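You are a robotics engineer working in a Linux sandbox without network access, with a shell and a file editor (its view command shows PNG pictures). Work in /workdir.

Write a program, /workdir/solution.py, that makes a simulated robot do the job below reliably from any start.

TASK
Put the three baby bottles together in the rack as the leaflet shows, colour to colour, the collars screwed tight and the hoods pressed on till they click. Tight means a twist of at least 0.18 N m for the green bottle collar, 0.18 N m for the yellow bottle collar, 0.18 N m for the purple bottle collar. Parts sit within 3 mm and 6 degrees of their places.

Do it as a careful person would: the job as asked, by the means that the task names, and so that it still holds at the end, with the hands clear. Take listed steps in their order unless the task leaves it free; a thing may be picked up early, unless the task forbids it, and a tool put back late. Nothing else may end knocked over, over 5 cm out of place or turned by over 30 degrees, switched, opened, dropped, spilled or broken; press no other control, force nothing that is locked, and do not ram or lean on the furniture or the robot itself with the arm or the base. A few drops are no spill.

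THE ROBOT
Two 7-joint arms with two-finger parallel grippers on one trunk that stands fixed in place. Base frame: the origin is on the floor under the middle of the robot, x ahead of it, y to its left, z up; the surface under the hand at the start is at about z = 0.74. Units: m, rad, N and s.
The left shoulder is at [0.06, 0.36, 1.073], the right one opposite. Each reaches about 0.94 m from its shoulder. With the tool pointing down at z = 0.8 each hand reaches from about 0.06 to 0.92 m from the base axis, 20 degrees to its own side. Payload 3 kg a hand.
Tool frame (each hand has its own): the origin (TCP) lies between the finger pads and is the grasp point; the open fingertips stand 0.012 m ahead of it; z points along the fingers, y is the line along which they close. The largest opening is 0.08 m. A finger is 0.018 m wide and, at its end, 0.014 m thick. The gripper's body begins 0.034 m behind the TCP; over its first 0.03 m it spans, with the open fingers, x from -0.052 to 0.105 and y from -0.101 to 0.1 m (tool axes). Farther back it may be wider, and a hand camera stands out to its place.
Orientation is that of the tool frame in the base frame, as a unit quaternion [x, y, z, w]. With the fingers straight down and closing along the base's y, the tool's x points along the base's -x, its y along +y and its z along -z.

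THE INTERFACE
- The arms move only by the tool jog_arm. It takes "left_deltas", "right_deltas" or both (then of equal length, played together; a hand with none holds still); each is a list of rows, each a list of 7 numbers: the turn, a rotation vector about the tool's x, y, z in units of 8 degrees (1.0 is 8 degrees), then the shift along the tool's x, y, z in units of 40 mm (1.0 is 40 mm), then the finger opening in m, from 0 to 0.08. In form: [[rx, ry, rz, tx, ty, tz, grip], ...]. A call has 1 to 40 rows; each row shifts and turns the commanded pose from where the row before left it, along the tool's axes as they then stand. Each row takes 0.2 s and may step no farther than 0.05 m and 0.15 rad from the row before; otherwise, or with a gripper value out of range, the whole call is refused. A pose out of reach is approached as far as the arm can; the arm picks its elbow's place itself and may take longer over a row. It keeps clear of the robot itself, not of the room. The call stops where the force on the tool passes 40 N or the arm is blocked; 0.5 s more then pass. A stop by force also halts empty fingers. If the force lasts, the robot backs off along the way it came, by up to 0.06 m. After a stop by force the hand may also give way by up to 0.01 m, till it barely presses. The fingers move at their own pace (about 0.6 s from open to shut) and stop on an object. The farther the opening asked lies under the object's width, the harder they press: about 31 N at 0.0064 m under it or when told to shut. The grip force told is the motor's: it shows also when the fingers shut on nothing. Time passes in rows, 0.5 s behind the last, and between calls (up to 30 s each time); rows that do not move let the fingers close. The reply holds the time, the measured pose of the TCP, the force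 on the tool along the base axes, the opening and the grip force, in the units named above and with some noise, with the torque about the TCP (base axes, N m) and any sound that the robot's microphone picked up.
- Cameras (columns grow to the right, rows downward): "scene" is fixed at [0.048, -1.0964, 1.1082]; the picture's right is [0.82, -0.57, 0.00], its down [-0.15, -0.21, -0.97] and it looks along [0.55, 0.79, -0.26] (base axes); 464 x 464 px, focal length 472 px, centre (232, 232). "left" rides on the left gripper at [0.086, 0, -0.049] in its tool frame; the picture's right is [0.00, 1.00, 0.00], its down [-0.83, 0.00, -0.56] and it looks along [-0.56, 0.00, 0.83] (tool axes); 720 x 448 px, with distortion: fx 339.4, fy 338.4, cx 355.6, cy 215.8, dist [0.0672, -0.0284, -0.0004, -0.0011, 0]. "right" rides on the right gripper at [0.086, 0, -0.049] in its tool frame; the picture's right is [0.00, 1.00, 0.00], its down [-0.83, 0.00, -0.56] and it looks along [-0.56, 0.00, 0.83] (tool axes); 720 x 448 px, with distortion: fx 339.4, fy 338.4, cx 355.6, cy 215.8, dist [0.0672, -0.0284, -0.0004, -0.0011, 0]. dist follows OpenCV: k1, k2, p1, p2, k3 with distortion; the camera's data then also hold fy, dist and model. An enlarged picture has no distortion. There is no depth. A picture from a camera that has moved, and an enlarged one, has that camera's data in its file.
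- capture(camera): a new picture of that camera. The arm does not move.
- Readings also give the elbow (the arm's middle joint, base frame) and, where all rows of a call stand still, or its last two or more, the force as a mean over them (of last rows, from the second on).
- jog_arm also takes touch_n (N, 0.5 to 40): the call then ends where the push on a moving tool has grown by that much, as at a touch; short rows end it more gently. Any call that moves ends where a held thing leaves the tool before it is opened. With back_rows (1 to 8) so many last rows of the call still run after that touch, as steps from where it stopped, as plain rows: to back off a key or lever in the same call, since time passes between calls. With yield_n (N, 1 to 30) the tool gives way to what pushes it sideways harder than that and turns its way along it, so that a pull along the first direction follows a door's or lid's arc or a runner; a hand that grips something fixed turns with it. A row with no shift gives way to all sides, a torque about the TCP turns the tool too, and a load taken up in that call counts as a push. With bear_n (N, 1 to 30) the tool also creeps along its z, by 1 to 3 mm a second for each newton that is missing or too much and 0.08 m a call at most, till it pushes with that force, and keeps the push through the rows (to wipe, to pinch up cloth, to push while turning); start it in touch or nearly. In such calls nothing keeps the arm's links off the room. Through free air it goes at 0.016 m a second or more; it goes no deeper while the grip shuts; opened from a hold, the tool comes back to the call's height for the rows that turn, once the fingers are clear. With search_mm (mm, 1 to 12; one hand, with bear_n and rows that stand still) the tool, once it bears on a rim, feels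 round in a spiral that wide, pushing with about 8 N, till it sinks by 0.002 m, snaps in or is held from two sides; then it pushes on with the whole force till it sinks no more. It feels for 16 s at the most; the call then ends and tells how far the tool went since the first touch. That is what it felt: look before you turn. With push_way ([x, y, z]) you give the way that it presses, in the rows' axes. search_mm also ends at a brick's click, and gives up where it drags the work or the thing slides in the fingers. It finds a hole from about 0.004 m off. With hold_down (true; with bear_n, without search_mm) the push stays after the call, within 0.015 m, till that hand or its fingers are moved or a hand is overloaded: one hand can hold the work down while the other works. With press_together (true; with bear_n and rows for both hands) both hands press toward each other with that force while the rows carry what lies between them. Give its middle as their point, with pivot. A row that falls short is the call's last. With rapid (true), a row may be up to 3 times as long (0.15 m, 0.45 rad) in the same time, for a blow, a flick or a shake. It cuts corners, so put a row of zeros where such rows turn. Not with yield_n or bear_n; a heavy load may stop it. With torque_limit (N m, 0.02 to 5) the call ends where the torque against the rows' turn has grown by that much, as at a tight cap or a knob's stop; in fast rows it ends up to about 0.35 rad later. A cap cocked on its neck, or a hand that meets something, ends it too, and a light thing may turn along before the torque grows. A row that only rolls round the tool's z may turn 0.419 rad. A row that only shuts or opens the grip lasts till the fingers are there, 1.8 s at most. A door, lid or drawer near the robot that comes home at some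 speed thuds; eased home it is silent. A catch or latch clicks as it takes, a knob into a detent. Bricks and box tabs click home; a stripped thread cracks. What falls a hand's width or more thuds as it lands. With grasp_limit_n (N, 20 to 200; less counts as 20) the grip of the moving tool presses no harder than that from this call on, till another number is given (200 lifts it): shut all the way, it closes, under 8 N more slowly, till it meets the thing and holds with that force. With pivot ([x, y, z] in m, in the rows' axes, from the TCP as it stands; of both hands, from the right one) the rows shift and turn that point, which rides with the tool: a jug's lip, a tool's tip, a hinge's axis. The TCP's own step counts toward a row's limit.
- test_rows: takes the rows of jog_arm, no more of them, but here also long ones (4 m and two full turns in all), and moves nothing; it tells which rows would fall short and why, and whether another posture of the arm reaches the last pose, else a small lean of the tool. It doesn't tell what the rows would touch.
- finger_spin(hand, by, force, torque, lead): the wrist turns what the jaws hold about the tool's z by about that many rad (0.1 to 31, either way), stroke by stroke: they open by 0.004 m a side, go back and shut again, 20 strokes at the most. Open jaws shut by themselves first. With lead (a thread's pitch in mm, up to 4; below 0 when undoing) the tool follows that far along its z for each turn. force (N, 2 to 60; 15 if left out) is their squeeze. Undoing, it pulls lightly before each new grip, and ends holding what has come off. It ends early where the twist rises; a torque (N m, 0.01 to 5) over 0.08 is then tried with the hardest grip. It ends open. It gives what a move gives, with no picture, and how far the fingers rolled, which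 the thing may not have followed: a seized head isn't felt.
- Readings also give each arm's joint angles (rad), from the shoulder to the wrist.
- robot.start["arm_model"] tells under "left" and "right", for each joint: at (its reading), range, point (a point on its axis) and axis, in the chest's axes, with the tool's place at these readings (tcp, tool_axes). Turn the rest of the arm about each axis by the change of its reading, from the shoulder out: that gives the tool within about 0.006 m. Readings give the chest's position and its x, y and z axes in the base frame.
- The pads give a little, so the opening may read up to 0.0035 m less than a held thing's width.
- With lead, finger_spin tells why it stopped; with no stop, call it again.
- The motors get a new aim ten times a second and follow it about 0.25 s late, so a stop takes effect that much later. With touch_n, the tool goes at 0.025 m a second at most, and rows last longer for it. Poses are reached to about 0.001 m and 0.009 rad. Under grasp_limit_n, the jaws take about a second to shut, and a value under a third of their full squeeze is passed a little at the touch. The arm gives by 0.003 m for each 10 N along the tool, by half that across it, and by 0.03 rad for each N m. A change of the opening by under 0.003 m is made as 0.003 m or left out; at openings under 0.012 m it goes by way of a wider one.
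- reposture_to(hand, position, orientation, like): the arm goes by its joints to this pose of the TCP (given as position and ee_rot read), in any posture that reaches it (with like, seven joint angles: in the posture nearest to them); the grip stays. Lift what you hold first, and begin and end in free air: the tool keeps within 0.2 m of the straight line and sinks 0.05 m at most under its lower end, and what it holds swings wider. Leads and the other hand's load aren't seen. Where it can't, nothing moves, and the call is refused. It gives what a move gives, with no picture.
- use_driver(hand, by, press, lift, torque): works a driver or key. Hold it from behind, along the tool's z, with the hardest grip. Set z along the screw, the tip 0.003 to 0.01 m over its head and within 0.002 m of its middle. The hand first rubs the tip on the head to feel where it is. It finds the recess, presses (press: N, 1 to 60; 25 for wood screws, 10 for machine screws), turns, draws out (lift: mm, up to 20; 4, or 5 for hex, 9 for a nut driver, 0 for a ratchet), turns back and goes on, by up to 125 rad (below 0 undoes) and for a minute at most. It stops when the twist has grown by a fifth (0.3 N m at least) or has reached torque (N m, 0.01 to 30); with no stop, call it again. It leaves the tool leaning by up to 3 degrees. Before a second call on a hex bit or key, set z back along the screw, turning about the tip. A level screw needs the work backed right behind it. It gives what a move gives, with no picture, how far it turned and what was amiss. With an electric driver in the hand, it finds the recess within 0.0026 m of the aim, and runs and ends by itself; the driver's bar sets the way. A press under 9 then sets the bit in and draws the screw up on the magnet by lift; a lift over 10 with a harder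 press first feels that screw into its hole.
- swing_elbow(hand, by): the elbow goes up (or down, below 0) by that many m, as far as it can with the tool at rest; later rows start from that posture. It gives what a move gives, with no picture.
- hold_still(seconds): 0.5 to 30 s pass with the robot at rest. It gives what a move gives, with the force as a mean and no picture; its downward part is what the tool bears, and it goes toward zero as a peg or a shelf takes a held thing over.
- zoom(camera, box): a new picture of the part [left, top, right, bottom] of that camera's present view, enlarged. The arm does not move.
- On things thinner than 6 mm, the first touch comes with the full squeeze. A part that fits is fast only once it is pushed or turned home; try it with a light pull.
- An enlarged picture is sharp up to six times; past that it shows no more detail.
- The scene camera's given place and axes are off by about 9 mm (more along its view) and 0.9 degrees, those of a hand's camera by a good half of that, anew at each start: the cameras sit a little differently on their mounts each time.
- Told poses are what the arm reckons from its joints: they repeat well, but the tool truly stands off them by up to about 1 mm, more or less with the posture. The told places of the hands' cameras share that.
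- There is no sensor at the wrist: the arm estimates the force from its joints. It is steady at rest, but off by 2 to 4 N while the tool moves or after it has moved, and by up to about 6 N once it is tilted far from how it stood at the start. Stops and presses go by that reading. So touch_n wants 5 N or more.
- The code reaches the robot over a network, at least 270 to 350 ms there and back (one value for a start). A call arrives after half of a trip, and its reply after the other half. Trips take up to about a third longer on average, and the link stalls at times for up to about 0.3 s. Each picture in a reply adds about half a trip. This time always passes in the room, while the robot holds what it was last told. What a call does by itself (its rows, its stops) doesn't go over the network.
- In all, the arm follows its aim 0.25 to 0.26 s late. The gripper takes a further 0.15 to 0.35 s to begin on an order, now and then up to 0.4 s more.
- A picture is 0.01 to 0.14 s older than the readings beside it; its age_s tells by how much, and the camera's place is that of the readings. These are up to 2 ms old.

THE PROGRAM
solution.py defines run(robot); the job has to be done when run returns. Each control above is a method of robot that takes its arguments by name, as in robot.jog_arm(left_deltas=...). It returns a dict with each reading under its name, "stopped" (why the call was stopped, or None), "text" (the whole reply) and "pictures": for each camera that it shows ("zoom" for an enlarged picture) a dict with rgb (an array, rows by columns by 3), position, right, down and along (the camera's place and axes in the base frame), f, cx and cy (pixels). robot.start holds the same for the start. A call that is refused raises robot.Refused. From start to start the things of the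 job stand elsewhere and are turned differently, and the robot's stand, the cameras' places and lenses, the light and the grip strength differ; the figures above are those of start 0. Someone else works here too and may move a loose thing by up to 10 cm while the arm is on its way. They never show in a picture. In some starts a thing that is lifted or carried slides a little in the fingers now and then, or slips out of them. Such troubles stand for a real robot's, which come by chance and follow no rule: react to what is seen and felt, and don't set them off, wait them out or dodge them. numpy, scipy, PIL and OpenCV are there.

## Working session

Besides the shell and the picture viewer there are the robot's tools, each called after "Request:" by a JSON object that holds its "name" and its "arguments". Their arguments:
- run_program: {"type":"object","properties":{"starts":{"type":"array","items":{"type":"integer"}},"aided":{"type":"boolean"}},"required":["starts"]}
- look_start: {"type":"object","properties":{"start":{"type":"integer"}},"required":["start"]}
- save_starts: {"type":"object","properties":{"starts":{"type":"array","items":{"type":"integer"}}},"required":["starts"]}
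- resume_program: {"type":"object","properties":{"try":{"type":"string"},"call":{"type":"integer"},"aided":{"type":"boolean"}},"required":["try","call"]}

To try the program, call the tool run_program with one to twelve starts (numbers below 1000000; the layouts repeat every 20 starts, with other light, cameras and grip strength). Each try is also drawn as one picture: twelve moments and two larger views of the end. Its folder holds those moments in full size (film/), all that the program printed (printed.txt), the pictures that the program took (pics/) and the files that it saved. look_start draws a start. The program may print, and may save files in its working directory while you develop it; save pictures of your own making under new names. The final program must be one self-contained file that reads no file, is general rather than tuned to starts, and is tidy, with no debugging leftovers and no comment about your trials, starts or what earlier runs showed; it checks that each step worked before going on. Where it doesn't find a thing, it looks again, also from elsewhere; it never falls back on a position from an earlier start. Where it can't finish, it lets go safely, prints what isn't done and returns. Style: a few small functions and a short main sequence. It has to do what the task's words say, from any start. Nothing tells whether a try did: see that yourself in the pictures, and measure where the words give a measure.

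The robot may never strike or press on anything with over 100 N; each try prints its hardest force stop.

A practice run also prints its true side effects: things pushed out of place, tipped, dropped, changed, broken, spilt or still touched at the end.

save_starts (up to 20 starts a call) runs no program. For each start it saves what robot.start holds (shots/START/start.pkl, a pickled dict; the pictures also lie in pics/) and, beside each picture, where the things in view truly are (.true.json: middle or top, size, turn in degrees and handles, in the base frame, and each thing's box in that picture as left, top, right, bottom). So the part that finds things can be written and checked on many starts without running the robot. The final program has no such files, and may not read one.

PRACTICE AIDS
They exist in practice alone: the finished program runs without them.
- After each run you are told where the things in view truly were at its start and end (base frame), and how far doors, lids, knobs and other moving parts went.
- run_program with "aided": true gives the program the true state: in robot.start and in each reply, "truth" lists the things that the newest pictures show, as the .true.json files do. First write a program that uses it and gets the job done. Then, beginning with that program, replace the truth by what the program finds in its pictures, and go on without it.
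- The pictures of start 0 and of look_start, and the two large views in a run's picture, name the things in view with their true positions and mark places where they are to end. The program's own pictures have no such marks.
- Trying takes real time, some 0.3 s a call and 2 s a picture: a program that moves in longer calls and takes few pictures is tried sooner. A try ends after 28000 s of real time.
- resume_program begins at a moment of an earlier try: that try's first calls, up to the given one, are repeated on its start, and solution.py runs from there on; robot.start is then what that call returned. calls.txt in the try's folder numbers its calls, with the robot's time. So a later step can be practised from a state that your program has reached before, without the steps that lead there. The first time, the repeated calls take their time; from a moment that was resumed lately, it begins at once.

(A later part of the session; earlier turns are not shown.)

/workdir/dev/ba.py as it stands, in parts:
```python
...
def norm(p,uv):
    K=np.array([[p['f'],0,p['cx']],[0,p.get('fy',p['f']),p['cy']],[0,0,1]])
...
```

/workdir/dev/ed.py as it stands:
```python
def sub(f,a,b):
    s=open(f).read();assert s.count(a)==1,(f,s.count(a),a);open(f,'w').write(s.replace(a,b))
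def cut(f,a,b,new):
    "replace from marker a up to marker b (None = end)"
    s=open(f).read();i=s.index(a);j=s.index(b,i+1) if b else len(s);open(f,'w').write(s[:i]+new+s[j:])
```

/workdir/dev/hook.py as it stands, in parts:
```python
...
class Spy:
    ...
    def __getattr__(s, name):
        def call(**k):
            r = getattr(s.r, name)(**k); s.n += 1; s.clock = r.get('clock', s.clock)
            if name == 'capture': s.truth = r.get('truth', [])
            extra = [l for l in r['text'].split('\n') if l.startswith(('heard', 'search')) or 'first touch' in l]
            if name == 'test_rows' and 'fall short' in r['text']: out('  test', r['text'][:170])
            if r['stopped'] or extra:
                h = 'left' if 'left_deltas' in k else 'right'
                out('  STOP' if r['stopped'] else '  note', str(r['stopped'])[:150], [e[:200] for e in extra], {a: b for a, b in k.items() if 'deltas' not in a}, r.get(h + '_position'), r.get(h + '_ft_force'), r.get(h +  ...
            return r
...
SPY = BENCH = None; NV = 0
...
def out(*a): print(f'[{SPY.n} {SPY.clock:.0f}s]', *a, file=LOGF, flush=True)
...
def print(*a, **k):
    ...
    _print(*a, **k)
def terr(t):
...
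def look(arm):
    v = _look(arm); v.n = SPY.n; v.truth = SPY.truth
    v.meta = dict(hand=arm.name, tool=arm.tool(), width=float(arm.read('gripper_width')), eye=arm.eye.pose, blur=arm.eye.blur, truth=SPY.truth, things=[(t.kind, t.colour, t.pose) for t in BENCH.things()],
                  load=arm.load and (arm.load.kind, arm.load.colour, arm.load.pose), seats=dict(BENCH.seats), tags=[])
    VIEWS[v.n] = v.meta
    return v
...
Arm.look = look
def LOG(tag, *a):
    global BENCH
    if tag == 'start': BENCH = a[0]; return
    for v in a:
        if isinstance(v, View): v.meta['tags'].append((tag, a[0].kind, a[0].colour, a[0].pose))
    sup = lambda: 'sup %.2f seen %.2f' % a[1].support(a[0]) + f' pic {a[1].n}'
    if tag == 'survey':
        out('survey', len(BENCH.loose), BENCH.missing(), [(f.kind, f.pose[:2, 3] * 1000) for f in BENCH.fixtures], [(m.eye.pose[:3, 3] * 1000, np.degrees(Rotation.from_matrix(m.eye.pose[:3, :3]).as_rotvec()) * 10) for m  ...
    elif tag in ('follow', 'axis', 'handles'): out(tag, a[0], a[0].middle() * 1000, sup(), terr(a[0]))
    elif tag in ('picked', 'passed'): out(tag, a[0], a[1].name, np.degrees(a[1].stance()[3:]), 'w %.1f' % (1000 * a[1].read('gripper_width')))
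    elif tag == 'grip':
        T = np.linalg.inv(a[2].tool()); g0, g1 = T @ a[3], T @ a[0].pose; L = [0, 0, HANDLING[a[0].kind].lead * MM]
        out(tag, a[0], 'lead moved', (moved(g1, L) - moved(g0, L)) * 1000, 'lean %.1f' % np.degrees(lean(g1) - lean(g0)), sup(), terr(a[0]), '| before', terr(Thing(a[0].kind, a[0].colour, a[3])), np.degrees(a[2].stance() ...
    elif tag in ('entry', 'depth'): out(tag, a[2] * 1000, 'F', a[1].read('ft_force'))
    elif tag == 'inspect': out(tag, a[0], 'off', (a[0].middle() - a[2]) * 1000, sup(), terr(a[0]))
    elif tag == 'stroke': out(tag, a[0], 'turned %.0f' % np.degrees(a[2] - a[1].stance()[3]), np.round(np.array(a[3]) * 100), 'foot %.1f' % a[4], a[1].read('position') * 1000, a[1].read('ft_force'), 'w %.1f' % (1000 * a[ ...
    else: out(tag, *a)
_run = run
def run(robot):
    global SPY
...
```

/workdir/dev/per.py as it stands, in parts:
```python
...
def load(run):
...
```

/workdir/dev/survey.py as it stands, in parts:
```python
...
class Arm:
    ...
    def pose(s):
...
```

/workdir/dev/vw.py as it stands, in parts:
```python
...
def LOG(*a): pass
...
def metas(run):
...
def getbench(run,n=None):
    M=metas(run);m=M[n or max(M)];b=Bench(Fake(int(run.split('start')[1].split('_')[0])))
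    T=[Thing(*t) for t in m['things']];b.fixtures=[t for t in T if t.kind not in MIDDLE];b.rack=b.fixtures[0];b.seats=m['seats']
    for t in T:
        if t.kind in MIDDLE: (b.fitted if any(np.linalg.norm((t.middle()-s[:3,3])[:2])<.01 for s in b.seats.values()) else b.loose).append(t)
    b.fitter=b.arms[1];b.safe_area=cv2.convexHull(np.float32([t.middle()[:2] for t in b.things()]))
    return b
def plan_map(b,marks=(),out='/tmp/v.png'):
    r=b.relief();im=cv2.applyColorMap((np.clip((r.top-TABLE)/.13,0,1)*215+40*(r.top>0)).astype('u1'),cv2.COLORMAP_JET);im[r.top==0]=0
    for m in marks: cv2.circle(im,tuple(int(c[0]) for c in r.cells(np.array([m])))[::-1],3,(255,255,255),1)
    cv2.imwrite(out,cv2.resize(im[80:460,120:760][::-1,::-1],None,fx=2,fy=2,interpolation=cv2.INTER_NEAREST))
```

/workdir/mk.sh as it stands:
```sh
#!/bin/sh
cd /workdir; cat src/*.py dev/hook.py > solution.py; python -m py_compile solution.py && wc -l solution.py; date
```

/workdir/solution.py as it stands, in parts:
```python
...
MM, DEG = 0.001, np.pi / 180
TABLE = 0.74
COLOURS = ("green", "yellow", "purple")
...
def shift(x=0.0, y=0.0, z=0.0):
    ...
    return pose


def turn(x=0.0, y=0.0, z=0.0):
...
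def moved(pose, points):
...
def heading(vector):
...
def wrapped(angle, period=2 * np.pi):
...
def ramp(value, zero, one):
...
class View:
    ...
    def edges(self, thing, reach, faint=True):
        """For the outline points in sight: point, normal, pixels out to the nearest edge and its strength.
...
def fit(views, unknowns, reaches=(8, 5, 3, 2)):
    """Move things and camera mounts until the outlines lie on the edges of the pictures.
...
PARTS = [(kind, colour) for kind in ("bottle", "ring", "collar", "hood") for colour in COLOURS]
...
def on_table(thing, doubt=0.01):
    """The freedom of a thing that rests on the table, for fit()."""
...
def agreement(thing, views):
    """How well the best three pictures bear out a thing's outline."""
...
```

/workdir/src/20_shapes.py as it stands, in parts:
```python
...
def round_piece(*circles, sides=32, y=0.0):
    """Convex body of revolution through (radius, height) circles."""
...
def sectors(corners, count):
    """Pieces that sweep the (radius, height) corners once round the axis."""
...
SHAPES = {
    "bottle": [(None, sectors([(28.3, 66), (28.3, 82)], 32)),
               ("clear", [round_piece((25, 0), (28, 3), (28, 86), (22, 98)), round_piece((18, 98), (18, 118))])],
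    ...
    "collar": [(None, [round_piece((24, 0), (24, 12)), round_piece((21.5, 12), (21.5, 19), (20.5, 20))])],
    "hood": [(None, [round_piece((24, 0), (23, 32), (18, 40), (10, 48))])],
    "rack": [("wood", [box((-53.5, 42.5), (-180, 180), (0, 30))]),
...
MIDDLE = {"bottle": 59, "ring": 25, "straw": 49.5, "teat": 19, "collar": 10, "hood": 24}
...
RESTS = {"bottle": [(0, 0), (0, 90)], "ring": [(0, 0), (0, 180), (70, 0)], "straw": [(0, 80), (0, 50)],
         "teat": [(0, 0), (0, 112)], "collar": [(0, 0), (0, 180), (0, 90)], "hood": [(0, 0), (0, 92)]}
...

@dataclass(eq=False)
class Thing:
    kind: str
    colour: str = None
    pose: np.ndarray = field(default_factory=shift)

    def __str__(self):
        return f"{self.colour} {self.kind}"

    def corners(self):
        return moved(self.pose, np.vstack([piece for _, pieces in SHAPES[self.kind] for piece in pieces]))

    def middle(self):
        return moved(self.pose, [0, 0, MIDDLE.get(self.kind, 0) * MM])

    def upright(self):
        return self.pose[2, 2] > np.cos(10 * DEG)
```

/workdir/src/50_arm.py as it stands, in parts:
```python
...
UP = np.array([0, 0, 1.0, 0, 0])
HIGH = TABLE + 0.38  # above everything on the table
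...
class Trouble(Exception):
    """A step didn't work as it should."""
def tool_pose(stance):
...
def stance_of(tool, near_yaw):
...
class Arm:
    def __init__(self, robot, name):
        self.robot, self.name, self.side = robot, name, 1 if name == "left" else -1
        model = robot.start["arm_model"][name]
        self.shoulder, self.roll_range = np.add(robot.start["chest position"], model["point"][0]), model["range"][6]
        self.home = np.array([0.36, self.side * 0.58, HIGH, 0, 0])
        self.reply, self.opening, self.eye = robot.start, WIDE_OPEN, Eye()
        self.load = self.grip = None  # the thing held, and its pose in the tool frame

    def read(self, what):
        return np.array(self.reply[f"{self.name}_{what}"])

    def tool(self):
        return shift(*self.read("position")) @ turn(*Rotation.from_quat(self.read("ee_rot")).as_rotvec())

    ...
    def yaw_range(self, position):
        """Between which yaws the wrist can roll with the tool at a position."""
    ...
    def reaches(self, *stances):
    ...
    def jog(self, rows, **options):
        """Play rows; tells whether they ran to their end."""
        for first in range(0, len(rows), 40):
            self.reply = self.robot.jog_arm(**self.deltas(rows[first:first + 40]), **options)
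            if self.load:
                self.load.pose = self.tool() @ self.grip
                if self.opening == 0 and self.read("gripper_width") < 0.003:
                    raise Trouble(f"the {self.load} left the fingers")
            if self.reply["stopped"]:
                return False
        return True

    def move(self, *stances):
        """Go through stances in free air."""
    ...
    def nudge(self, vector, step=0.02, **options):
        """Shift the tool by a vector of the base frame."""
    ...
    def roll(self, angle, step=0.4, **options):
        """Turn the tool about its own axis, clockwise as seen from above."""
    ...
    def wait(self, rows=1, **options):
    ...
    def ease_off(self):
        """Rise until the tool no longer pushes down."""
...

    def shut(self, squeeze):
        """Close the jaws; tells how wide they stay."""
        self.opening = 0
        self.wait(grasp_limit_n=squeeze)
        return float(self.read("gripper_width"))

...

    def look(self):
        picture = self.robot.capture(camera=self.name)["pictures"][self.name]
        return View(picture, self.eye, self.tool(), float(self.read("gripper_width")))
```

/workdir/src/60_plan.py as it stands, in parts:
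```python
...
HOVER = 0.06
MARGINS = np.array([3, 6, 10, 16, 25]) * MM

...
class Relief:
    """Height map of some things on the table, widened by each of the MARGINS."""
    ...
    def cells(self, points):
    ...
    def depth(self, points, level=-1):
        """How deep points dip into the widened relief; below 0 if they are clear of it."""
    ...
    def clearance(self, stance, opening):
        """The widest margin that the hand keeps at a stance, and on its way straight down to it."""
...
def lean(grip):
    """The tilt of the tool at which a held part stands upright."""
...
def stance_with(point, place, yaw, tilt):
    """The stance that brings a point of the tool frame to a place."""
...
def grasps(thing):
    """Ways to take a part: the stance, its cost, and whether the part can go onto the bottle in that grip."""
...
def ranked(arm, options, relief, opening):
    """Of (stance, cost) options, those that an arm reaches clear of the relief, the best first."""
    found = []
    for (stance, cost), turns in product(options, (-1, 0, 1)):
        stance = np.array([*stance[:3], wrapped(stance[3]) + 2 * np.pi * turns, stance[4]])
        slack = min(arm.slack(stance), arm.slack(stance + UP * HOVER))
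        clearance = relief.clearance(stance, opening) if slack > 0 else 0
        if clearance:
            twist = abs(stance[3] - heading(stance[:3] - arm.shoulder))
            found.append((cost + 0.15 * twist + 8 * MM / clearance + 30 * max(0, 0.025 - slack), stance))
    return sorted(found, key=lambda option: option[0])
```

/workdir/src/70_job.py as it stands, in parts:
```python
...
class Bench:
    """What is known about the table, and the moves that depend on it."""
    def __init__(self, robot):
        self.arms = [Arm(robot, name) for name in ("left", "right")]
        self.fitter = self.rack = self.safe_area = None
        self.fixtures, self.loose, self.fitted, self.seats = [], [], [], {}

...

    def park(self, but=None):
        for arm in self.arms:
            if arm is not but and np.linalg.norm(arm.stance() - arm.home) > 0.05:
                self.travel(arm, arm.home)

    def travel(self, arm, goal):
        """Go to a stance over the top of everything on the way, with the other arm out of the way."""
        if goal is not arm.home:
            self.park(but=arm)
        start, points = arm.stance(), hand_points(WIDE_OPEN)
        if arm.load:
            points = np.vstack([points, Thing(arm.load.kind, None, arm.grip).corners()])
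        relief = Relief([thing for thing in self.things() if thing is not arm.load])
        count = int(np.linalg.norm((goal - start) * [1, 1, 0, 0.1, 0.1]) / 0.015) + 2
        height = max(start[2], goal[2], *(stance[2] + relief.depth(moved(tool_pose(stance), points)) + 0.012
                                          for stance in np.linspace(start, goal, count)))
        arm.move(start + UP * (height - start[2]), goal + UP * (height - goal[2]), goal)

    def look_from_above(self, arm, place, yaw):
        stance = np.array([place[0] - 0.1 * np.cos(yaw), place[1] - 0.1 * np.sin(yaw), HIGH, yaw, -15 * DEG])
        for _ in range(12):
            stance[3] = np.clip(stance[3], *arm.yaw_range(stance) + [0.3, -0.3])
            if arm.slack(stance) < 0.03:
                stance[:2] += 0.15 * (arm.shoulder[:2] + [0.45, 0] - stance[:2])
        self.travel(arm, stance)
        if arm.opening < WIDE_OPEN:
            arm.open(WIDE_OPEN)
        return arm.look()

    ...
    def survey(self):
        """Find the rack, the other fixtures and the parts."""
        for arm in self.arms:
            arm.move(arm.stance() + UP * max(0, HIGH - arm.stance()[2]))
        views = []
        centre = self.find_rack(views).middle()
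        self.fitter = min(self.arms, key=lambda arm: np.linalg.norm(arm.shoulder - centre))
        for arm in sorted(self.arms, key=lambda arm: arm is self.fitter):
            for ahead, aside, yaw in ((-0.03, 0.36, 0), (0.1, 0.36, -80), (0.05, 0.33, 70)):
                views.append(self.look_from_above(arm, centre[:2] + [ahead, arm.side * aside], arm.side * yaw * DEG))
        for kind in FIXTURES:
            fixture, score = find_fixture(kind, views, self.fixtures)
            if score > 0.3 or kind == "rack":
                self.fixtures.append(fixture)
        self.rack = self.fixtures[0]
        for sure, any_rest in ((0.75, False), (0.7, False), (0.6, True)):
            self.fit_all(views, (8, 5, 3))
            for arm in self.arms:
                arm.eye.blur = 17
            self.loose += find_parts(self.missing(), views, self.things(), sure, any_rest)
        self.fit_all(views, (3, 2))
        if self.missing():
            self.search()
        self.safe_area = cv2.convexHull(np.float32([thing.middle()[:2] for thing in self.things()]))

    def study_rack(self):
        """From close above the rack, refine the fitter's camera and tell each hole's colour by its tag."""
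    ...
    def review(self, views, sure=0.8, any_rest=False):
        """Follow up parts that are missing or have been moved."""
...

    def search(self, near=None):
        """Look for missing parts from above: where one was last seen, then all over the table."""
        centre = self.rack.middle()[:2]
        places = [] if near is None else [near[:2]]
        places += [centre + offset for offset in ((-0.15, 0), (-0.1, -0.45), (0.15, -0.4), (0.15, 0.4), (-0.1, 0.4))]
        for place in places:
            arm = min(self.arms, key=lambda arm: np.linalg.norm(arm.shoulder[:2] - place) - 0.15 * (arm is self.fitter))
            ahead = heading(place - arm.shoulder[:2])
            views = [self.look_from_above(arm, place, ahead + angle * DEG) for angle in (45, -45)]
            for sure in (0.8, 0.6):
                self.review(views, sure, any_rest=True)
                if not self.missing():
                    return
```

View /tmp/v.png

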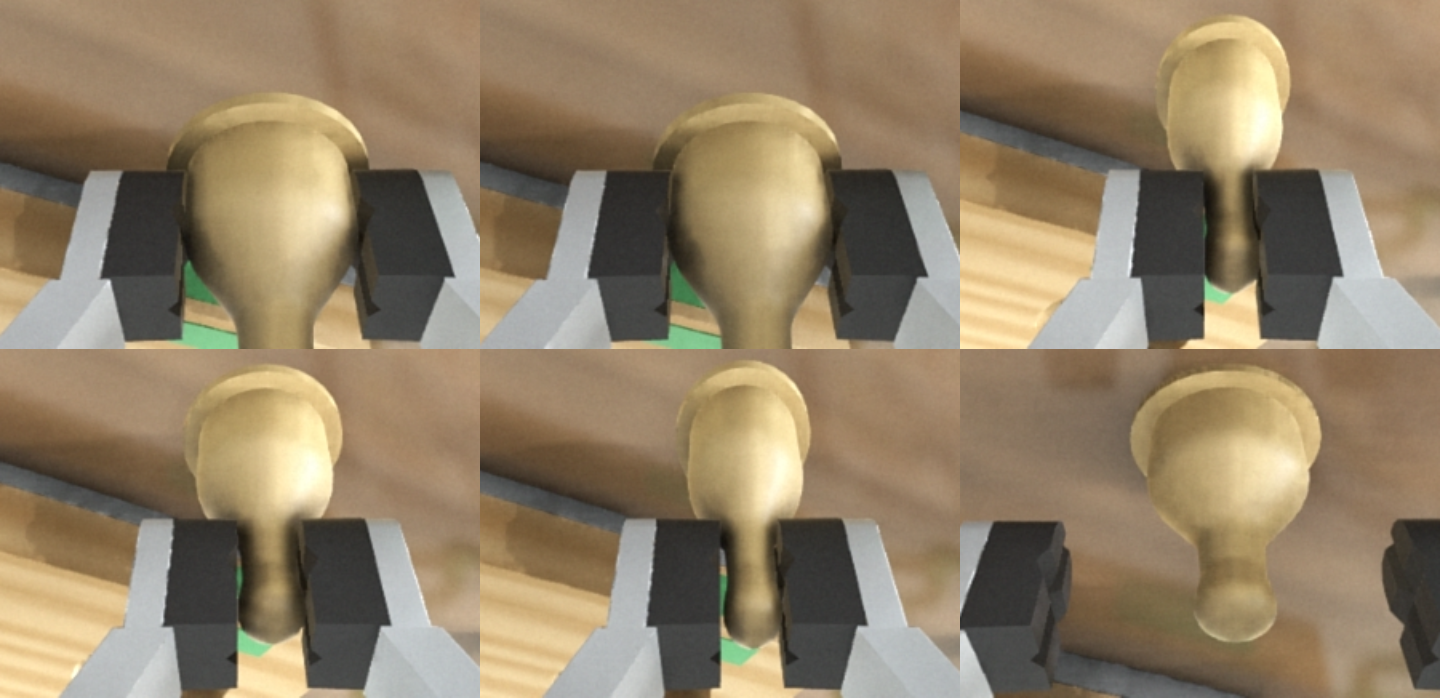

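```bash
cd /workdir && cp -r src /tmp/src_v1 && cat > /tmp/e.py <<'EOF'
exec(open('/workdir/dev/ed.py').read())
sub('src/20_shapes.py','round_piece((24, 0), (23, 32), (18, 40), (10, 48))','round_piece((23.7, 0), (22.9, 35.3), (11.9, 48))')
sub('src/20_shapes.py','sectors([(28.3, 66), (28.3, 82)], 32)','sectors([(28.1, 66.2), (28.1, 82)], 32)')
sub('src/20_shapes.py','''    def upright(self):''','''    def top(self):
        return self.corners()[:, 2].max()

    def upright(self):''')
# ---- arm
sub('src/50_arm.py','''        self.load = self.grip = None  # the thing held, and its pose in the tool frame
''','''        self.load = self.grip = None  # the thing held, and its pose in the tool frame
        self.first_sight = None  # that pose when the jaws shut: as it was, and as the camera made it look
        self.clicked = False
''')
sub('src/50_arm.py','''            if self.load:
                self.load.pose = self.tool() @ self.grip
                if self.opening == 0 and self.read("gripper_width") < 0.003:
                    raise Trouble(f"the {self.load} left the fingers")
''','''            self.clicked |= "snap" in self.reply["text"]
            if self.load:
                self.load.pose = self.tool() @ self.grip
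                if not self.holds():
                    raise Trouble(f"the {self.load} left the fingers")
''')
sub('src/50_arm.py','''    def tool(self):''','''    def holds(self):
        return self.read("gripper_width") > 0.003 and self.read("gripper_force") > 1.5

    def tool(self):''')
cut('src/50_arm.py','    def shut(self','    def look(self','''    def shut(self, opening=0.0, squeeze=200):
        """Close the jaws; tells how wide they stay, in mm."""
        self.opening = opening
        self.wait(grasp_limit_n=squeeze)
        return float(self.read("gripper_width")) / MM

    def open(self, opening):
        self.load, self.opening = None, opening
        self.wait()

''')
# ---- plan
cut('src/60_plan.py','@dataclass','MARGINS =','''@dataclass
class Handling:
    """In mm and N: where the pads take a part and how it goes on, by heights above the bottle's foot."""
    pads: float           # height of the pads' middle on the part
    widths: tuple         # between which the jaws stop on it
    opening: float        # of the jaws as they come and go
    lead: float           # height on the part of the rim that has to find its way
    entry: float          # the part's foot when that rim arrives
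    seat: float           # the part's foot when it is in place
    soft: float = 0       # the unsqueezed width of a part that gives
    closing: float = 0    # the opening asked to hold it
    squeeze: float = 200


HANDLING = {"bottle": Handling(109, (32, 39), 60, 0, 22, 0),
            "ring": Handling(47, (48, 53), 72, 44, 74, 54),
            "straw": Handling(89.5, (4, 13), 48, 73, 50, 32.5),
            "teat": Handling(13, (20, 30), 52, 0, 131, 120, soft=28.8, closing=22),
            "collar": Handling(14, (40, 49), 66, 0, 122, 111),
            "hood": Handling(22, (40, 49), 66, 0, 124, 116, soft=46.5, squeeze=20)}
ORDER = list(HANDLING)
HOVER = 0.06
''')
sub('src/60_plan.py','''            twist = abs(stance[3] - heading(stance[:3] - arm.shoulder))
            found.append((cost + 0.15 * twist + 8 * MM / clearance + 30 * max(0, 0.025 - slack), stance))
''','''            bearing = heading(moved(tool_pose(stance), [0, 0, -0.207]) - arm.shoulder)
            strain = 0.15 * abs(stance[3] - bearing) + 2 * max(0, -arm.side * bearing - 0.7) + 30 * max(0, 0.025 - slack)
            found.append((cost + strain + 8 * MM / clearance, stance))
''')
# ---- bench
cut('src/70_job.py','        self.fixtures, self.loose','    def park(','''        self.fixtures, self.loose, self.seats = [], [], {}
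        self.stacks = {colour: [] for colour in COLOURS}

    def parts(self):
        return self.loose + [part for stack in self.stacks.values() for part in stack]

    def things(self):
        return self.fixtures + self.parts()

    def missing(self):
        wanted = list(PARTS)
        for part in self.parts():
            wanted.remove((part.kind, part.colour))
        return wanted

    def relief(self, without):
        """The relief without one thing, and without the bottle that it is over."""
        under = [part for colour, seat in self.seats.items() for part in self.stacks[colour]
                 if np.linalg.norm((without.middle() - seat[:3, 3])[:2]) < 0.015]
        return Relief([thing for thing in self.things() if thing not in under + [without]])

    def finished_bottles(self):
        """The room that the bottles will take up in the rack."""
        return [Thing(kind, colour, seat @ shift(z=HANDLING[kind].seat * MM) @ turn(z=np.pi / 2))
                for colour, seat in self.seats.items() for kind in ("bottle", "ring", "hood")]

''')
cut('src/70_job.py','        relief = Relief([thing for thing in self.things() if thing is not arm.load])','    def look_from_above','''        relief = Relief([thing for thing in self.things() if thing is not arm.load])
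        floor = max([TABLE] + [part.top() for part in self.loose if not arm.load])
        height = max(start[2], goal[2])
        for stance in np.linspace(start, goal, int(np.linalg.norm((goal - start) * [1, 1, 0, 0.1, 0.1]) / 0.015) + 2):
            hand = moved(tool_pose(stance), points)
            height = max(height, stance[2] + max(relief.depth(hand), floor - hand[:, 2].min()) + 0.012)
        arm.move(start + UP * (height - start[2]), goal + UP * (height - goal[2]), goal)

''')
EOF
python /tmp/e.py
cat > src/80_steps.py <<'EOF'

# ---------------------------------------------------------------- taking parts and putting them down

def can_reach(arm, stance):
    return arm.reaches(stance + UP * 2 * HOVER, stance)


def first_in_reach(arm, options):
    return next((stance for _, stance in options[:8] if can_reach(arm, stance)), None)


def grasp_options(arm, thing, relief, to_fit):
    options = [(stance, cost) for stance, cost, ready in grasps(thing) if ready or not to_fit]
    return ranked(arm, options, relief, HANDLING[thing.kind].opening * MM)


def follow(thing, view):
    """Refine the place of a resting part; tells whether it is still about there."""
    seen = Thing(thing.kind, thing.colour, thing.pose)
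    fit([view], {seen: on_table(seen)}, (14, 8, 4, 2))
    LOG("follow", seen, view)
    if agreement(seen, [view]) < 0.45 or np.linalg.norm(seen.middle() - thing.middle()) > 0.012:
        return False
    thing.pose = seen.pose
    return True


def sight_load(arm, grip):
    """The held part's pose in the tool frame as the camera makes it look, and how well the picture bears it out."""
    view, tool, soft = arm.look(), arm.tool(), HANDLING[arm.load.kind].soft * MM
    squash = np.diag([1, min(1, arm.read("gripper_width") / soft) if soft else 1, 1, 1])
    spread = np.array([2 * MM, 0.5 * MM, 3 * MM, 0.5 * DEG, 3 * DEG, (arm.load.kind == "ring") * DEG])
    seen = Thing(arm.load.kind, arm.load.colour, tool @ squash @ grip)
    fit([view], {seen: (tool, spread)}, (20, 12, 6, 3, 2))
    LOG("sight", seen, view, arm, tool @ squash @ grip)
    return np.linalg.inv(tool) @ seen.pose, view.support(seen)[0]


def check_grip(arm):
    """Follow any slide of the held part in the fingers since they shut."""
    grip, before, sharpness = arm.first_sight
    now, support = sight_load(arm, grip)
    slide = now @ np.linalg.inv(before)
    slide[:3, :3] = Rotation.from_matrix(slide[:3, :3]).as_matrix()
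    lead = moved(grip, [0, 0, HANDLING[arm.load.kind].lead * MM])
    if support > 0.5 * sharpness and np.linalg.norm(moved(slide, lead) - lead) > 1.2 * MM:
        arm.grip = slide @ grip
    LOG("grip", arm, slide @ grip, grip, support, sharpness)
    arm.load.pose = arm.tool() @ arm.grip


def pick(bench, arm, thing, stance):
    """Look at a part from just above its grasp, take it and lift it."""
    handling, grip = HANDLING[thing.kind], np.linalg.inv(tool_pose(stance)) @ thing.pose
    arm.opening = handling.opening * MM
    bench.travel(arm, stance + UP * HOVER)
    view = arm.look()
    if not follow(thing, view):
        bench.lose(thing)
        bench.review([view])
        raise Trouble(f"the {thing} isn't where it was")
    bench.review([view])
    stance = stance_of(thing.pose @ np.linalg.inv(grip), stance[3])
    if not bench.relief(without=thing).clearance(stance, arm.opening):
        raise Trouble(f"something is in the way of the {thing}")
    arm.move(stance + UP * (HOVER - 0.015))
    for above in (8 * MM, 0):
        if not arm.nudge(stance[:3] + [0, 0, above] - arm.read("position"), step=5 * MM, touch_n=9):
            raise Trouble(f"the hand met something over the {thing}")
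    width = arm.shut(handling.closing * MM, handling.squeeze)
    if not (arm.holds() and handling.widths[0] < width < handling.widths[1]):
        raise Trouble(f"the jaws stopped at {width:.0f} mm on the {thing}")
    grip = np.linalg.inv(arm.tool()) @ thing.pose
    arm.load, arm.grip = thing, shift(y=-moved(grip, [0, 0, handling.pads * MM])[1]) @ grip
    arm.first_sight = arm.grip, *sight_load(arm, arm.grip)
    arm.nudge([0, 0, 0.025], step=0.01)
    LOG("picked", thing, arm)


def put_down_stance(kind, grip, rest, spot, yaw):
    """The stance in which a held part rests on the table at a spot."""
    tilt = min((wrapped(lean(grip) + sign * rest[1] * DEG) for sign in (-1, 1)), key=abs)
    held = Thing(kind, None, tool_pose([0, 0, 0, yaw, tilt]) @ grip)
    return np.array([*(spot - held.middle()[:2]), TABLE - held.corners()[:, 2].min(), yaw, tilt])


def free_spots(bench, relief, arm):
    """Places on the table with room around them that this arm and the fitter reach, the best first."""
    room = cv2.distanceTransform((relief.top == 0).astype(np.uint8), cv2.DIST_L2, 5) * relief.CELL
    spots = np.array([spot for spot in product(np.arange(0.3, 0.9, 0.02), np.arange(-0.8, 0.8, 0.02))
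                      if cv2.pointPolygonTest(bench.safe_area, spot, True) > -0.005])
    spans = np.array([np.linalg.norm(spots - a.shoulder[:2], axis=1) for a in (arm, bench.fitter)])
    cost = -np.minimum(room[relief.cells(spots)], 0.1) + np.sum(ramp(abs(spans - 0.52), 0.13, 0.43), axis=0) * 0.15
    cost += 0.02 * np.linalg.norm(spots - bench.rack.middle()[:2], axis=1)
    for _ in range(12):
        best = spots[cost.argmin()]
        cost[np.linalg.norm(spots - best, axis=1) < 0.05] = np.inf
        yield best


def plan_put_down(bench, arm, thing, grip, rest):
    """The spot and yaw at which to leave a part for the fitter to take it as it needs; or None."""
    if abs(put_down_stance(thing.kind, grip, rest, np.zeros(2), 0)[4]) > 58 * DEG:
        return None
    relief, plans = Relief([other for other in bench.things() if other is not thing] + bench.finished_bottles()), []
    for count, spot in enumerate(free_spots(bench, relief, arm)):
        drops = [(put_down_stance(thing.kind, grip, rest, spot, yaw), 0) for yaw in np.arange(0, 360, 30) * DEG]
        for cost, drop in ranked(arm, drops, relief, HANDLING[thing.kind].opening * MM):
            placed = Thing(thing.kind, thing.colour, tool_pose(drop) @ grip)
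            if relief.widened[3][relief.cells(placed.corners())].max() < TABLE + 5 * MM:
                plans += [(cost + then + 0.1 * count, spot, drop)
                          for then, _ in grasp_options(bench.fitter, placed, relief, True)[:1]]
                if placed.upright() and thing.kind != "ring":
                    break
        if plans and count >= 4:
            break
    plans.sort(key=lambda plan: plan[0])
    return next(((spot, drop[3]) for _, spot, drop in plans[:5] if can_reach(arm, drop)), None)


def put_down(bench, arm, rest, spot, yaw):
    thing = arm.load
    bench.travel(arm, put_down_stance(thing.kind, arm.grip, rest, spot, yaw) + UP * 0.03)
    check_grip(arm)
    drop = put_down_stance(thing.kind, arm.grip, rest, spot, yaw)
    arm.move(drop + UP * 0.012)
    arm.nudge(drop[:3] - [0, 0, 2.5 * MM] - arm.read("position"), step=2.5 * MM, touch_n=6)
    arm.ease_off()
    thing.pose = tool_pose(drop) @ arm.grip
    arm.open(HANDLING[thing.kind].opening * MM)
    arm.nudge([0, 0, HOVER])
    LOG("passed", thing, arm)


def pass_over(bench, things):
    """Put one of some parts where the fitter can take it as it needs."""
    bench.park()
    options = sorted(((cost, arm, thing, stance) for thing in things for arm in bench.arms
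                      for cost, stance in grasp_options(arm, thing, bench.relief(without=thing), False)[:8]),
                     key=lambda option: option[0])
    for rest, (_, arm, thing, stance) in product(RESTS[things[0].kind], options):
        plan = plan_put_down(bench, arm, thing, np.linalg.inv(tool_pose(stance)) @ thing.pose, rest)
        if plan and can_reach(arm, stance):
            pick(bench, arm, thing, stance)
            return put_down(bench, arm, rest, *plan)
    raise Trouble(f"there is no way to take the {things[0]}")


# ---------------------------------------------------------------- fitting parts

def fitting_stance(arm, seat, foot, yaw):
    """The stance with the held part upright over a seat, its foot so many mm above the bottle's."""
    lead = HANDLING[arm.load.kind].lead
    return stance_with(moved(arm.grip, [0, 0, lead * MM]), moved(seat, [0, 0, (foot + lead) * MM]), yaw, lean(arm.grip))


def fitting_yaws(bench, arm):
    if arm.load.kind != "ring":
        return np.arange(0, 360, 15) * DEG
    handles = heading((tool_pose([0, 0, 0, 0, lean(arm.grip)]) @ arm.grip)[:3, 0])
    return heading(bench.rack.pose[:3, 1]) - handles + np.array([0, np.pi])


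def way_to(arm, seat, foot):
    """The shift that brings the held part over a seat, its foot so many mm above the bottle's."""
    lead = HANDLING[arm.load.kind].lead
    return moved(seat, [0, 0, (foot + lead) * MM]) - moved(arm.load.pose, [0, 0, lead * MM])


def line_up(arm, seat):
    """Come down to just above where the held part meets the bottle."""
    entry = HANDLING[arm.load.kind].entry
    if arm.nudge(way_to(arm, seat, entry + 9), step=5 * MM, touch_n=9):
        for above in (6, 4):
            if np.linalg.norm(way_to(arm, seat, 0)[:2]) > 0.3 * MM:
                arm.nudge(way_to(arm, seat, entry + above), step=2 * MM)
    LOG("entry", arm.load, arm, way_to(arm, seat, entry))


def insert(arm, seat):
    """Lower the held part into its place, feeling for the way where it catches."""
    handling = HANDLING[arm.load.kind]
    for attempt in range(4):
        if attempt > 1:
            arm.wait(2, bear_n=8, search_mm=3, push_way=[float(-c) for c in arm.tool()[2, :3]])
            arm.ease_off()
        way = way_to(arm, seat, handling.seat - 1)
        arm.nudge(way * [attempt == 0, attempt == 0, way[2] < 0], step=2.5 * MM, touch_n=8 + 2 * (attempt > 0))
        LOG("depth", arm.load, arm, way_to(arm, seat, handling.seat))
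        if way_to(arm, seat, handling.seat)[2] > -(2.5 if attempt == 0 else 5) * MM:
            return
        if attempt == 2:
            arm.nudge(way_to(arm, seat, handling.entry + 4))
    arm.nudge(way_to(arm, seat, handling.entry + 15) * [0, 0, 1])
    raise Trouble(f"the {arm.load} doesn't go into its place")


def press_on(arm):
    """Press the held hood down, harder and harder, until it clicks."""
    arm.clicked = False
    arm.nudge([0, 0, -0.018], step=2 * MM, touch_n=6)
    for push in (22, 26, 30):
        if not arm.clicked:
            arm.wait(8, bear_n=push, grasp_limit_n=push)
    for _ in range(3):
        if not arm.clicked:
            arm.nudge([0, 0, -1.2 * MM])
    if not arm.clicked:
        raise Trouble(f"the {arm.load} didn't click")


def inspect(bench, thing, colour, view):
    """Measure a part just fitted, and by it the bottle's axis; tells whether the part sits in its place."""
    seat = bench.seats[colour]
    expected = seat @ shift(z=HANDLING[thing.kind].seat * MM) @ turn(z=heading(thing.pose[:3, 0]) - heading(seat[:3, 0]))
    thing.pose = expected
    fit([view], {thing: (expected, np.array([MM, MM, 0, 0, 0, (thing.kind == "ring") * 5 * DEG]))}, (8, 4, 2))
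    off, support = (thing.pose - expected)[:3, 3], view.support(thing)[0]
    LOG("inspect", thing, view, off)
    if support > 0.3 and np.linalg.norm(off) < 3 * MM:
        if thing.kind != "ring":
            bench.seats[colour] = shift(*off * 0.7) @ seat
        return True
    fit([view], {thing: (shift(*thing.middle()), np.array([4 * MM] * 3 + [6 * DEG] * 3))}, (20, 12, 6, 3))
    return False


def put_on(bench, colour):
    """Fit the part in the fitter's hand to the bottle of a colour."""
    arm, seat, stack = bench.fitter, bench.seats[colour], bench.stacks[colour]
    thing, handling = arm.load, HANDLING[arm.load.kind]
    relief = Relief([other for other in bench.things() if other not in stack + [thing]])
    options = [(fitting_stance(arm, seat, handling.seat, yaw), 0) for yaw in fitting_yaws(bench, arm)]
    stance = first_in_reach(arm, ranked(arm, options, relief, handling.opening * MM))
    if stance is None:
        raise Trouble(f"the {thing} can't be brought to the rack in this grip")
    over = (max(part.top() for part in stack + [bench.rack]) - seat[2, 3]) / MM + 22
    over -= handling.lead if thing.kind == "ring" else 0
    bench.travel(arm, fitting_stance(arm, seat, over, stance[3]))
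    check_grip(arm)
    arm.move(fitting_stance(arm, seat, over - 10, stance[3] + min(wrapped(fitting_yaws(bench, arm) - stance[3]), key=abs)))
    line_up(arm, seat)
    if thing.kind == "hood":
        press_on(arm)
    else:
        insert(arm, seat)
    arm.ease_off()
    arm.open(handling.opening * MM)
    arm.nudge([0, 0, 0.05])
    if not inspect(bench, thing, colour, arm.look()) and thing.kind != "hood":
        raise Trouble(f"the {thing} doesn't sit in its place")
    bench.loose.remove(thing)
    stack.append(thing)


# ---------------------------------------------------------------- screwing

TIGHT, TIGHT_FOOT, PITCH = 0.32, 104, 3


def grip_collar(bench, colour, turning):
    """Take the collar on a bottle by its upper step, with room in the wrist to turn it so far; tells the room."""
    arm, collar = bench.fitter, bench.stacks[colour][-1]
    place = np.array([*bench.seats[colour][:2, 3], collar.pose[2, 3] + 26.5 * MM])
    low, high = arm.yaw_range(place)
    stance = np.array([*place, min(high, max(arm.stance()[3], low + turning)), 0])
    if np.linalg.norm(arm.stance()[:3] - place) > 0.015:
        arm.opening = 0.058
        bench.travel(arm, stance + UP * 0.045)
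    else:
        arm.roll(arm.stance()[3] - stance[3])
    arm.move(stance + UP * 2 * MM)
    arm.nudge(place - arm.read("position"), step=2 * MM)
    width = arm.shut()
    if not 39 < width < 49:
        bench.loose.append(bench.stacks[colour].pop())
        raise Trouble(f"the jaws stopped at {width:.0f} mm on the {collar}")
    return arm.stance()[3] - low


def screw_tight(bench, colour):
    """Turn a collar on, pressing the bottle into the rack to hold it, until the twist is well over what is asked."""
    arm, collar = bench.fitter, bench.stacks[colour][-1]
    lowest = bench.seats[colour][2, 3] + TIGHT_FOOT * MM
    for stroke in range(8):
        push, twists = 18 if stroke < 2 else 26, []
        room = grip_collar(bench, colour, 2 * np.pi)
        arm.wait(5, bear_n=push)
        before = arm.stance()[3]
        if not arm.roll(room - 35 * DEG, bear_n=push, torque_limit=0.3) or stroke > 2:
            arm.wait(6, bear_n=26)
            for _ in range(8):
                arm.roll(5 * DEG, bear_n=26)
                twists.append(arm.read("moment")[2])
        collar.pose[2, 3] = max(lowest, collar.pose[2, 3] - PITCH * MM * (before - arm.stance()[3]) / (2 * np.pi))
        LOG("stroke", colour, arm, before, twists, (collar.pose[2, 3] - lowest) / MM)
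        arm.ease_off()
        arm.open(0.058)
        if twists and np.mean(twists[2:]) > TIGHT:
            return arm.nudge([0, 0, 0.05])
    raise Trouble(f"the {collar} doesn't get tight")


def handle_angle(bench, colour):
    """By how much the handles of a bottle are turned off the rack's length, anticlockwise."""
    arm, seat, ring = bench.fitter, bench.seats[colour], bench.stacks[colour][1]
    bench.travel(arm, np.array([*moved(seat, [0, 0, 0.2]), arm.stance()[3], 0]))
    view = arm.look()
    ring.pose = max((seat @ shift(z=HANDLING["ring"].seat * MM) @ turn(z=yaw) for yaw in np.arange(0, 180, 6) * DEG),
                    key=lambda pose: np.sum(view.edges(Thing("ring", colour, pose), 6)[3]))
    fit([view], {ring: (ring.pose, np.array([MM, MM, 0, 0, 0, 5 * DEG]))}, (8, 4, 2))
    LOG("handles", ring, view)
    return wrapped(heading(ring.pose[:3, 0]) - heading(bench.rack.pose[:3, 1]), np.pi)


def align_handles(bench, colour):
    """Turn the whole bottle by its collar, in the tightening sense, until the handles lie along the rack."""
    arm = bench.fitter
    for _ in range(4):
        angle = handle_angle(bench, colour)
        if abs(angle) < 2.5 * DEG:
            return
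        grip_collar(bench, colour, angle % np.pi)
        arm.roll(angle % np.pi - 0.5 * DEG, step=0.2)
        arm.open(0.058)
        arm.nudge([0, 0, 0.05])
    raise Trouble(f"the handles of the {colour} bottle don't lie along the rack")

EOF
cat > src/90_main.py <<'EOF'

# ---------------------------------------------------------------- the job

def free_hands(bench):
    """Put down whatever is still held, and lift the open hands."""
    for arm in bench.arms:
        if arm.load and not arm.holds():
            bench.lose(arm.load)
        elif arm.load and not bench.stacks.get(arm.load.colour, [])[4:]:
            arm.nudge([0, 0, 0.02])
            for rest in RESTS[arm.load.kind]:
                plan = arm.load and plan_put_down(bench, arm, arm.load, arm.grip, rest)
                if plan:
                    put_down(bench, arm, rest, *plan)
        arm.ease_off()
        if arm.opening < 0.04:
            arm.open(0.06)
        if arm.stance()[2] < HIGH - 0.15:
            arm.nudge([0, 0, 0.05])


def persist(bench, step, *arguments):
    """Repeat a step until it tells that it is done, setting things right after any trouble."""
    troubles = 0
    for _ in range(20):
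        try:
            if troubles:
                free_hands(bench)
            if step(bench, *arguments):
                return True
        except Trouble as trouble:
            print(f"Trouble: {trouble}")
            troubles += 1
            if troubles > 7:
                break
    free_hands(bench)
    return False


def make_room(bench):
    """Move a part away that the hand couldn't get at once the rack is full; tells whether none is left."""
    for thing in bench.loose:
        later = [part for part in bench.loose if part is not thing and ORDER.index(part.kind) >= ORDER.index(thing.kind)]
        relief = Relief(bench.fixtures + bench.finished_bottles() + later)
        if thing.kind != "bottle" and not any(grasp_options(arm, thing, relief, False) for arm in bench.arms):
            return pass_over(bench, [thing])
    return True


def bring(bench, kind, colour):
    """Fit a part to a bottle, or else bring it to where the fitter can take it."""
    def candidates():
        return [part for part in bench.loose if part.kind == kind and part.colour in (colour, "blue", "beige")]

    if not candidates():
        bench.search(lambda: candidates())
    if not candidates():
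        raise Trouble(f"no {kind} for the {colour} bottle is to be seen")
    bench.park(but=bench.fitter)
    options = sorted(((cost, thing, stance) for thing in candidates()
                      for cost, stance in grasp_options(bench.fitter, thing, bench.relief(without=thing), True)[:6]),
                     key=lambda option: option[0])
    for _, thing, stance in options:
        if can_reach(bench.fitter, stance):
            pick(bench, bench.fitter, thing, stance)
            return put_on(bench, colour)
    pass_over(bench, candidates())


def add_part(bench, kind, colour):
    """Get on with one step of the leaflet for one bottle; tells whether it is done."""
    stack = bench.stacks[colour]
    if stack == [] or stack[-1].kind != kind:
        bring(bench, kind, colour)
    if stack == [] or stack[-1].kind != kind:
        return False
    if kind == "collar":
        screw_tight(bench, colour)
        align_handles(bench, colour)
    return True


def run(robot):
    bench, failed = Bench(robot), {}
    LOG("start", bench)
    try:
        bench.survey()
        bench.study_rack()
        LOG("survey", bench)
        persist(bench, make_room)
        for kind, colour in product(ORDER, COLOURS):
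            if colour not in failed and not persist(bench, add_part, kind, colour):
                failed[colour] = kind
        bench.park()
    except (Trouble, robot.Refused) as trouble:
        print(f"Not done: {trouble}")
    for colour, kind in failed.items():
        print(f"Not done: the {colour} bottle, from its {kind} on")
EOF
cat > /tmp/e.py <<'EOF'
exec(open('/workdir/dev/ed.py').read())
sub('src/70_job.py','''        self.fitter = self.rack = self.safe_area = None
''','''        self.fitter = self.rack = self.safe_area = self.last_seen = None
''')
sub('src/70_job.py','''    def relief(self, without):''','''    def lose(self, thing):
        self.loose.remove(thing)
        self.last_seen = thing.middle()[:2]
        for arm in self.arms:
            arm.load = None

    def relief(self, without):''')
sub('src/70_job.py','''            self.search()
''','''            self.search(lambda: not self.missing())
''')
cut('src/70_job.py','    def search(self',None,'''    def search(self, found):
        """Look for missing parts from above until found(): where one was last seen, then all over the table."""
        centre = self.rack.middle()[:2]
        places = [] if self.last_seen is None else [self.last_seen]
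        places += [centre + offset for offset in ((-0.15, 0), (-0.1, -0.45), (0.15, -0.4), (0.15, 0.4), (-0.1, 0.4))]
        for place in places:
            arm = min(self.arms, key=lambda arm: np.linalg.norm(arm.shoulder[:2] - place) - 0.15 * (arm is self.fitter))
            ahead = heading(place - arm.shoulder[:2])
            views = [self.look_from_above(arm, place, ahead + angle * DEG) for angle in (45, -45)]
            for sure in (0.8, 0.6):
                self.review(views, sure, any_rest=True)
                if found():
                    return
''')
# hook
cut('dev/hook.py','def LOG(tag','_run = run','''def LOG(tag, *a):
    global BENCH
    if tag == 'start': BENCH = a[0]; return
    for v in a:
        if isinstance(v, View): v.meta['tags'].append((tag, a[0].kind, a[0].colour, a[0].pose))
    sup = lambda: 'sup %.2f seen %.2f' % a[1].support(a[0]) + f' pic {a[1].n}'
    if tag == 'survey':
        out('survey', len(BENCH.loose), BENCH.missing(), [(f.kind, f.pose[:2, 3] * 1000) for f in BENCH.fixtures], [(m.eye.pose[:3, 3] * 1000, np.degrees(Rotation.from_matrix(m.eye.pose[:3, :3]).as_rotvec()) * 10) for m in BENCH.arms], 'real %.0f' % (time.time() - SPY.t0))
    elif tag in ('follow', 'axis', 'handles'): out(tag, a[0], a[0].middle() * 1000, sup(), terr(a[0]))
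    elif tag in ('picked', 'passed'): out(tag, a[0], a[1].name, np.degrees(a[1].stance()[3:]), 'w %.1f' % (1000 * a[1].read('gripper_width')))
    elif tag == 'sight': a[1].meta['nominal'] = a[3]
    elif tag == 'grip':
        m, g1, g0 = a[:3]; T = m.tool(); t = m.load; L = [0, 0, HANDLING[t.kind].lead * MM]; d = (moved(g1, L) - moved(g0, L)) * 1000
        out(tag + (' SLID' if np.linalg.norm(d) > 1.2 else ''), t, d, 'lean %.1f' % np.degrees(lean(g1) - lean(g0)), 'sup %.2f/%.2f' % a[3:5], f'pic {SPY.n}', terr(Thing(t.kind, t.colour, T @ g1)), '| before', terr(Thing(t.kind, t.colour, T @ g0)), np.degrees(m.stance()[3:]), 'w %.1f' % (1000 * m.read('gripper_width')))
    elif tag in ('entry', 'depth'): out(tag, a[2] * 1000, 'F', a[1].read('ft_force'))
    elif tag == 'inspect': out(tag, a[0], 'off', a[2] * 1000, sup(), terr(a[0]))
    elif tag == 'stroke': out(tag, a[0], 'turned %.0f' % np.degrees(a[2] - a[1].stance()[3]), np.round(np.array(a[3]) * 100), 'left %.1f' % a[4], a[1].read('position') * 1000, a[1].read('ft_force'), 'w %.1f' % (1000 * a[1].read('gripper_width')))
    else: out(tag, *a)
''')
sub('dev/hook.py',"""str(r['stopped'])[:150], [e[:200] for e in extra], {a: b for a, b in k.items() if 'deltas' not in a}""","""str(r['stopped']).replace('the force on the tool changed by as much as was asked', 'touch').split(';')[0][:120], [e[:200] for e in extra], {a: b for a, b in k.items() if 'deltas' not in a and a != 'push_way'}""")
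sub('dev/hook.py',"things=[(t.kind, t.colour, t.pose) for t in BENCH.things()]","things=[(t.kind, t.colour, t.pose.copy()) for t in BENCH.things()]")
sub('dev/vw.py',"        if t.kind in MIDDLE: (b.fitted if any(np.linalg.norm((t.middle()-s[:3,3])[:2])<.01 for s in b.seats.values()) else b.loose).append(t)","        if t.kind in MIDDLE: next((b.stacks[c] for c,s in b.seats.items() if np.linalg.norm((t.middle()-s[:3,3])[:2])<.01),b.loose).append(t)")
sub('dev/vw.py',"r=b.relief();","r=Relief(b.things());")
EOF
python /tmp/e.py; ./mk.sh; python -m pyflakes solution.py 2>/dev/null | head; python -c "import ast;ast.parse(open('/workdir/solution.py').read())"
```

```text
1334 solution.py
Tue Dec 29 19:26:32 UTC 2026
```

```bash
cd /workdir && cat > /tmp/e.py <<'EOF'
exec(open('/workdir/dev/ed.py').read())
sub('src/90_main.py',"elif arm.load and not bench.stacks.get(arm.load.colour, [])[4:]:","elif arm.load:")
cut('src/90_main.py','    troubles = 0','def make_room','''    troubles, amiss = 0, False
    for _ in range(20):
        try:
            if amiss:
                free_hands(bench)
            amiss = False
            if step(bench, *arguments):
                return True
        except Trouble as trouble:
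            print(f"Trouble: {trouble}")
            troubles, amiss = troubles + 1, True
            if troubles > 5:
                break
    free_hands(bench)
    return False


''')
EOF
python /tmp/e.py; ./mk.sh; cat > dev/dry.py <<'EOF'
exec(open('/workdir/dev/vw.py').read())
def pick(bench,arm,thing,stance):
    arm.load,arm.grip=thing,np.linalg.inv(tool_pose(stance))@thing.pose;STEPS.append(f"{arm.name[0]}:{thing.kind}{np.degrees(stance[3:]).round().astype(int).tolist()}c{bench.relief(without=thing).clearance(stance,HANDLING[thing.kind].opening*MM)*1000:.0f}")
def put_down(bench,arm,rest,spot,yaw):
    t=arm.load;t.pose=tool_pose(put_down_stance(t.kind,arm.grip,rest,spot,yaw))@arm.grip;arm.load=None;STEPS[-1]+=f"->{spot.round(2).tolist()}"
def put_on(bench,colour):
    arm=bench.fitter;t=arm.load;seat=bench.seats[colour];h=HANDLING[t.kind]
    relief=Relief([o for o in bench.things() if o not in bench.stacks[colour]+[t]])
    o=ranked(arm,[(fitting_stance(arm,seat,h.seat,y),0) for y in fitting_yaws(bench,arm)],relief,h.opening*MM)
    if not o: raise Trouble('no fit '+str(t))
    if '->' not in STEPS[-1] and t.kind!='straw' and int(STEPS[-1].split('c')[-1])>6 and relief.clearance(o[0][1],h.opening*MM)>.006: STEPS.pop()
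    else: STEPS[-1]+=f"=>{np.degrees(o[0][1][3:]).round().astype(int).tolist()}c{relief.clearance(o[0][1],h.opening*MM)*1000:.0f}"
    t.pose=tool_pose(o[0][1])@arm.grip;arm.load=None;bench.loose.remove(t);bench.stacks[colour].append(t)
screw_tight=align_handles=lambda *a:None
free_hands=lambda b:None
Bench.park=lambda *a,**k:None
def dry(b):
    global STEPS;STEPS=[];t0=time.time();persist(b,make_room);STEPS.append('|')
    for kind,colour in product(ORDER,COLOURS):
        if not persist(b,add_part,kind,colour): STEPS.append(f'FAIL {kind} {colour}');break
    print(' '.join(STEPS),'%.0fs'%(time.time()-t0))
def first_bench(run):
    M=metas(run);return getbench(run,min(n for n in M if M[n]['seats']))
if sys.argv[0].endswith('dry.py'):
    for run in sys.argv[1:]: print(run,end=' ');dry(first_bench(run))
EOF
python dev/dry.py 024_start40 024_start42 & python dev/dry.py 024_start43 024_start45; wait
```

```text
1335 solution.py
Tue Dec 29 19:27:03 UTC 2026
024_start43 | l:bottle[-15, 0]c25->[0.6, 0.12] r:ring[30, 0]c6=>[-60, 0]c25 r:straw[-41, -35]c25=>[30, 46]c25 r:straw[-99, 25]c10=>[60, -54]c25 r:straw[-9, 0]c25->[0.46, 0.08] r:straw[30, -35]c25=>[0, 45]c25 r:collar[30, 0]c6=>[30, 0]c25 5s
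024_start45 | l:bottle[-45, 0]c25->[0.5, -0.04] l:bottle[0, 0]c25->[0.5, -0.04] l:bottle[0, 0]c25->[0.5, -0.04] l:ring[-11, 0]c25->[0.48, 0.12] r:straw[151, -25]c10=>[30, 55]c25 r:straw[169, -25]c3=>[30, 55]c25 r:straw[24, 0]c25->[0.46, 0.14] r:straw[90, -25]c25=>[15, 55]c25 6s
024_start40 | l:bottle[0, 0]c25->[0.48, -0.06] l:bottle[-15, 0]c25->[0.48, -0.06] r:straw[94, -25]c25=>[30, 55]c25 r:straw[87, -35]c3=>[15, 45]c25 r:straw[-41, -15]c25->[0.46, 0.08] r:straw[30, -35]c25=>[0, 45]c25 5s
024_start42 | l:bottle[-45, 0]c25->[0.46, -0.04] l:bottle[0, 0]c25->[0.46, -0.04] l:ring[-79, 0]c25->[0.46, -0.04] r:straw[55, 0]c25->[0.46, -0.04] r:straw[60, -35]c25=>[30, 45]c25 r:straw[90, 0]c10->[0.46, -0.04] r:straw[60, -35]c25=>[15, 45]c25 r:straw[-89, -35]c3->[0.46, -0.04] r:straw[210, -35]c25=>[15, 45]c25 r:collar[-15, 0]c3=>[30, 0]c25 r:hood[30, 0]c6=>[30, 0]c25 7s
```

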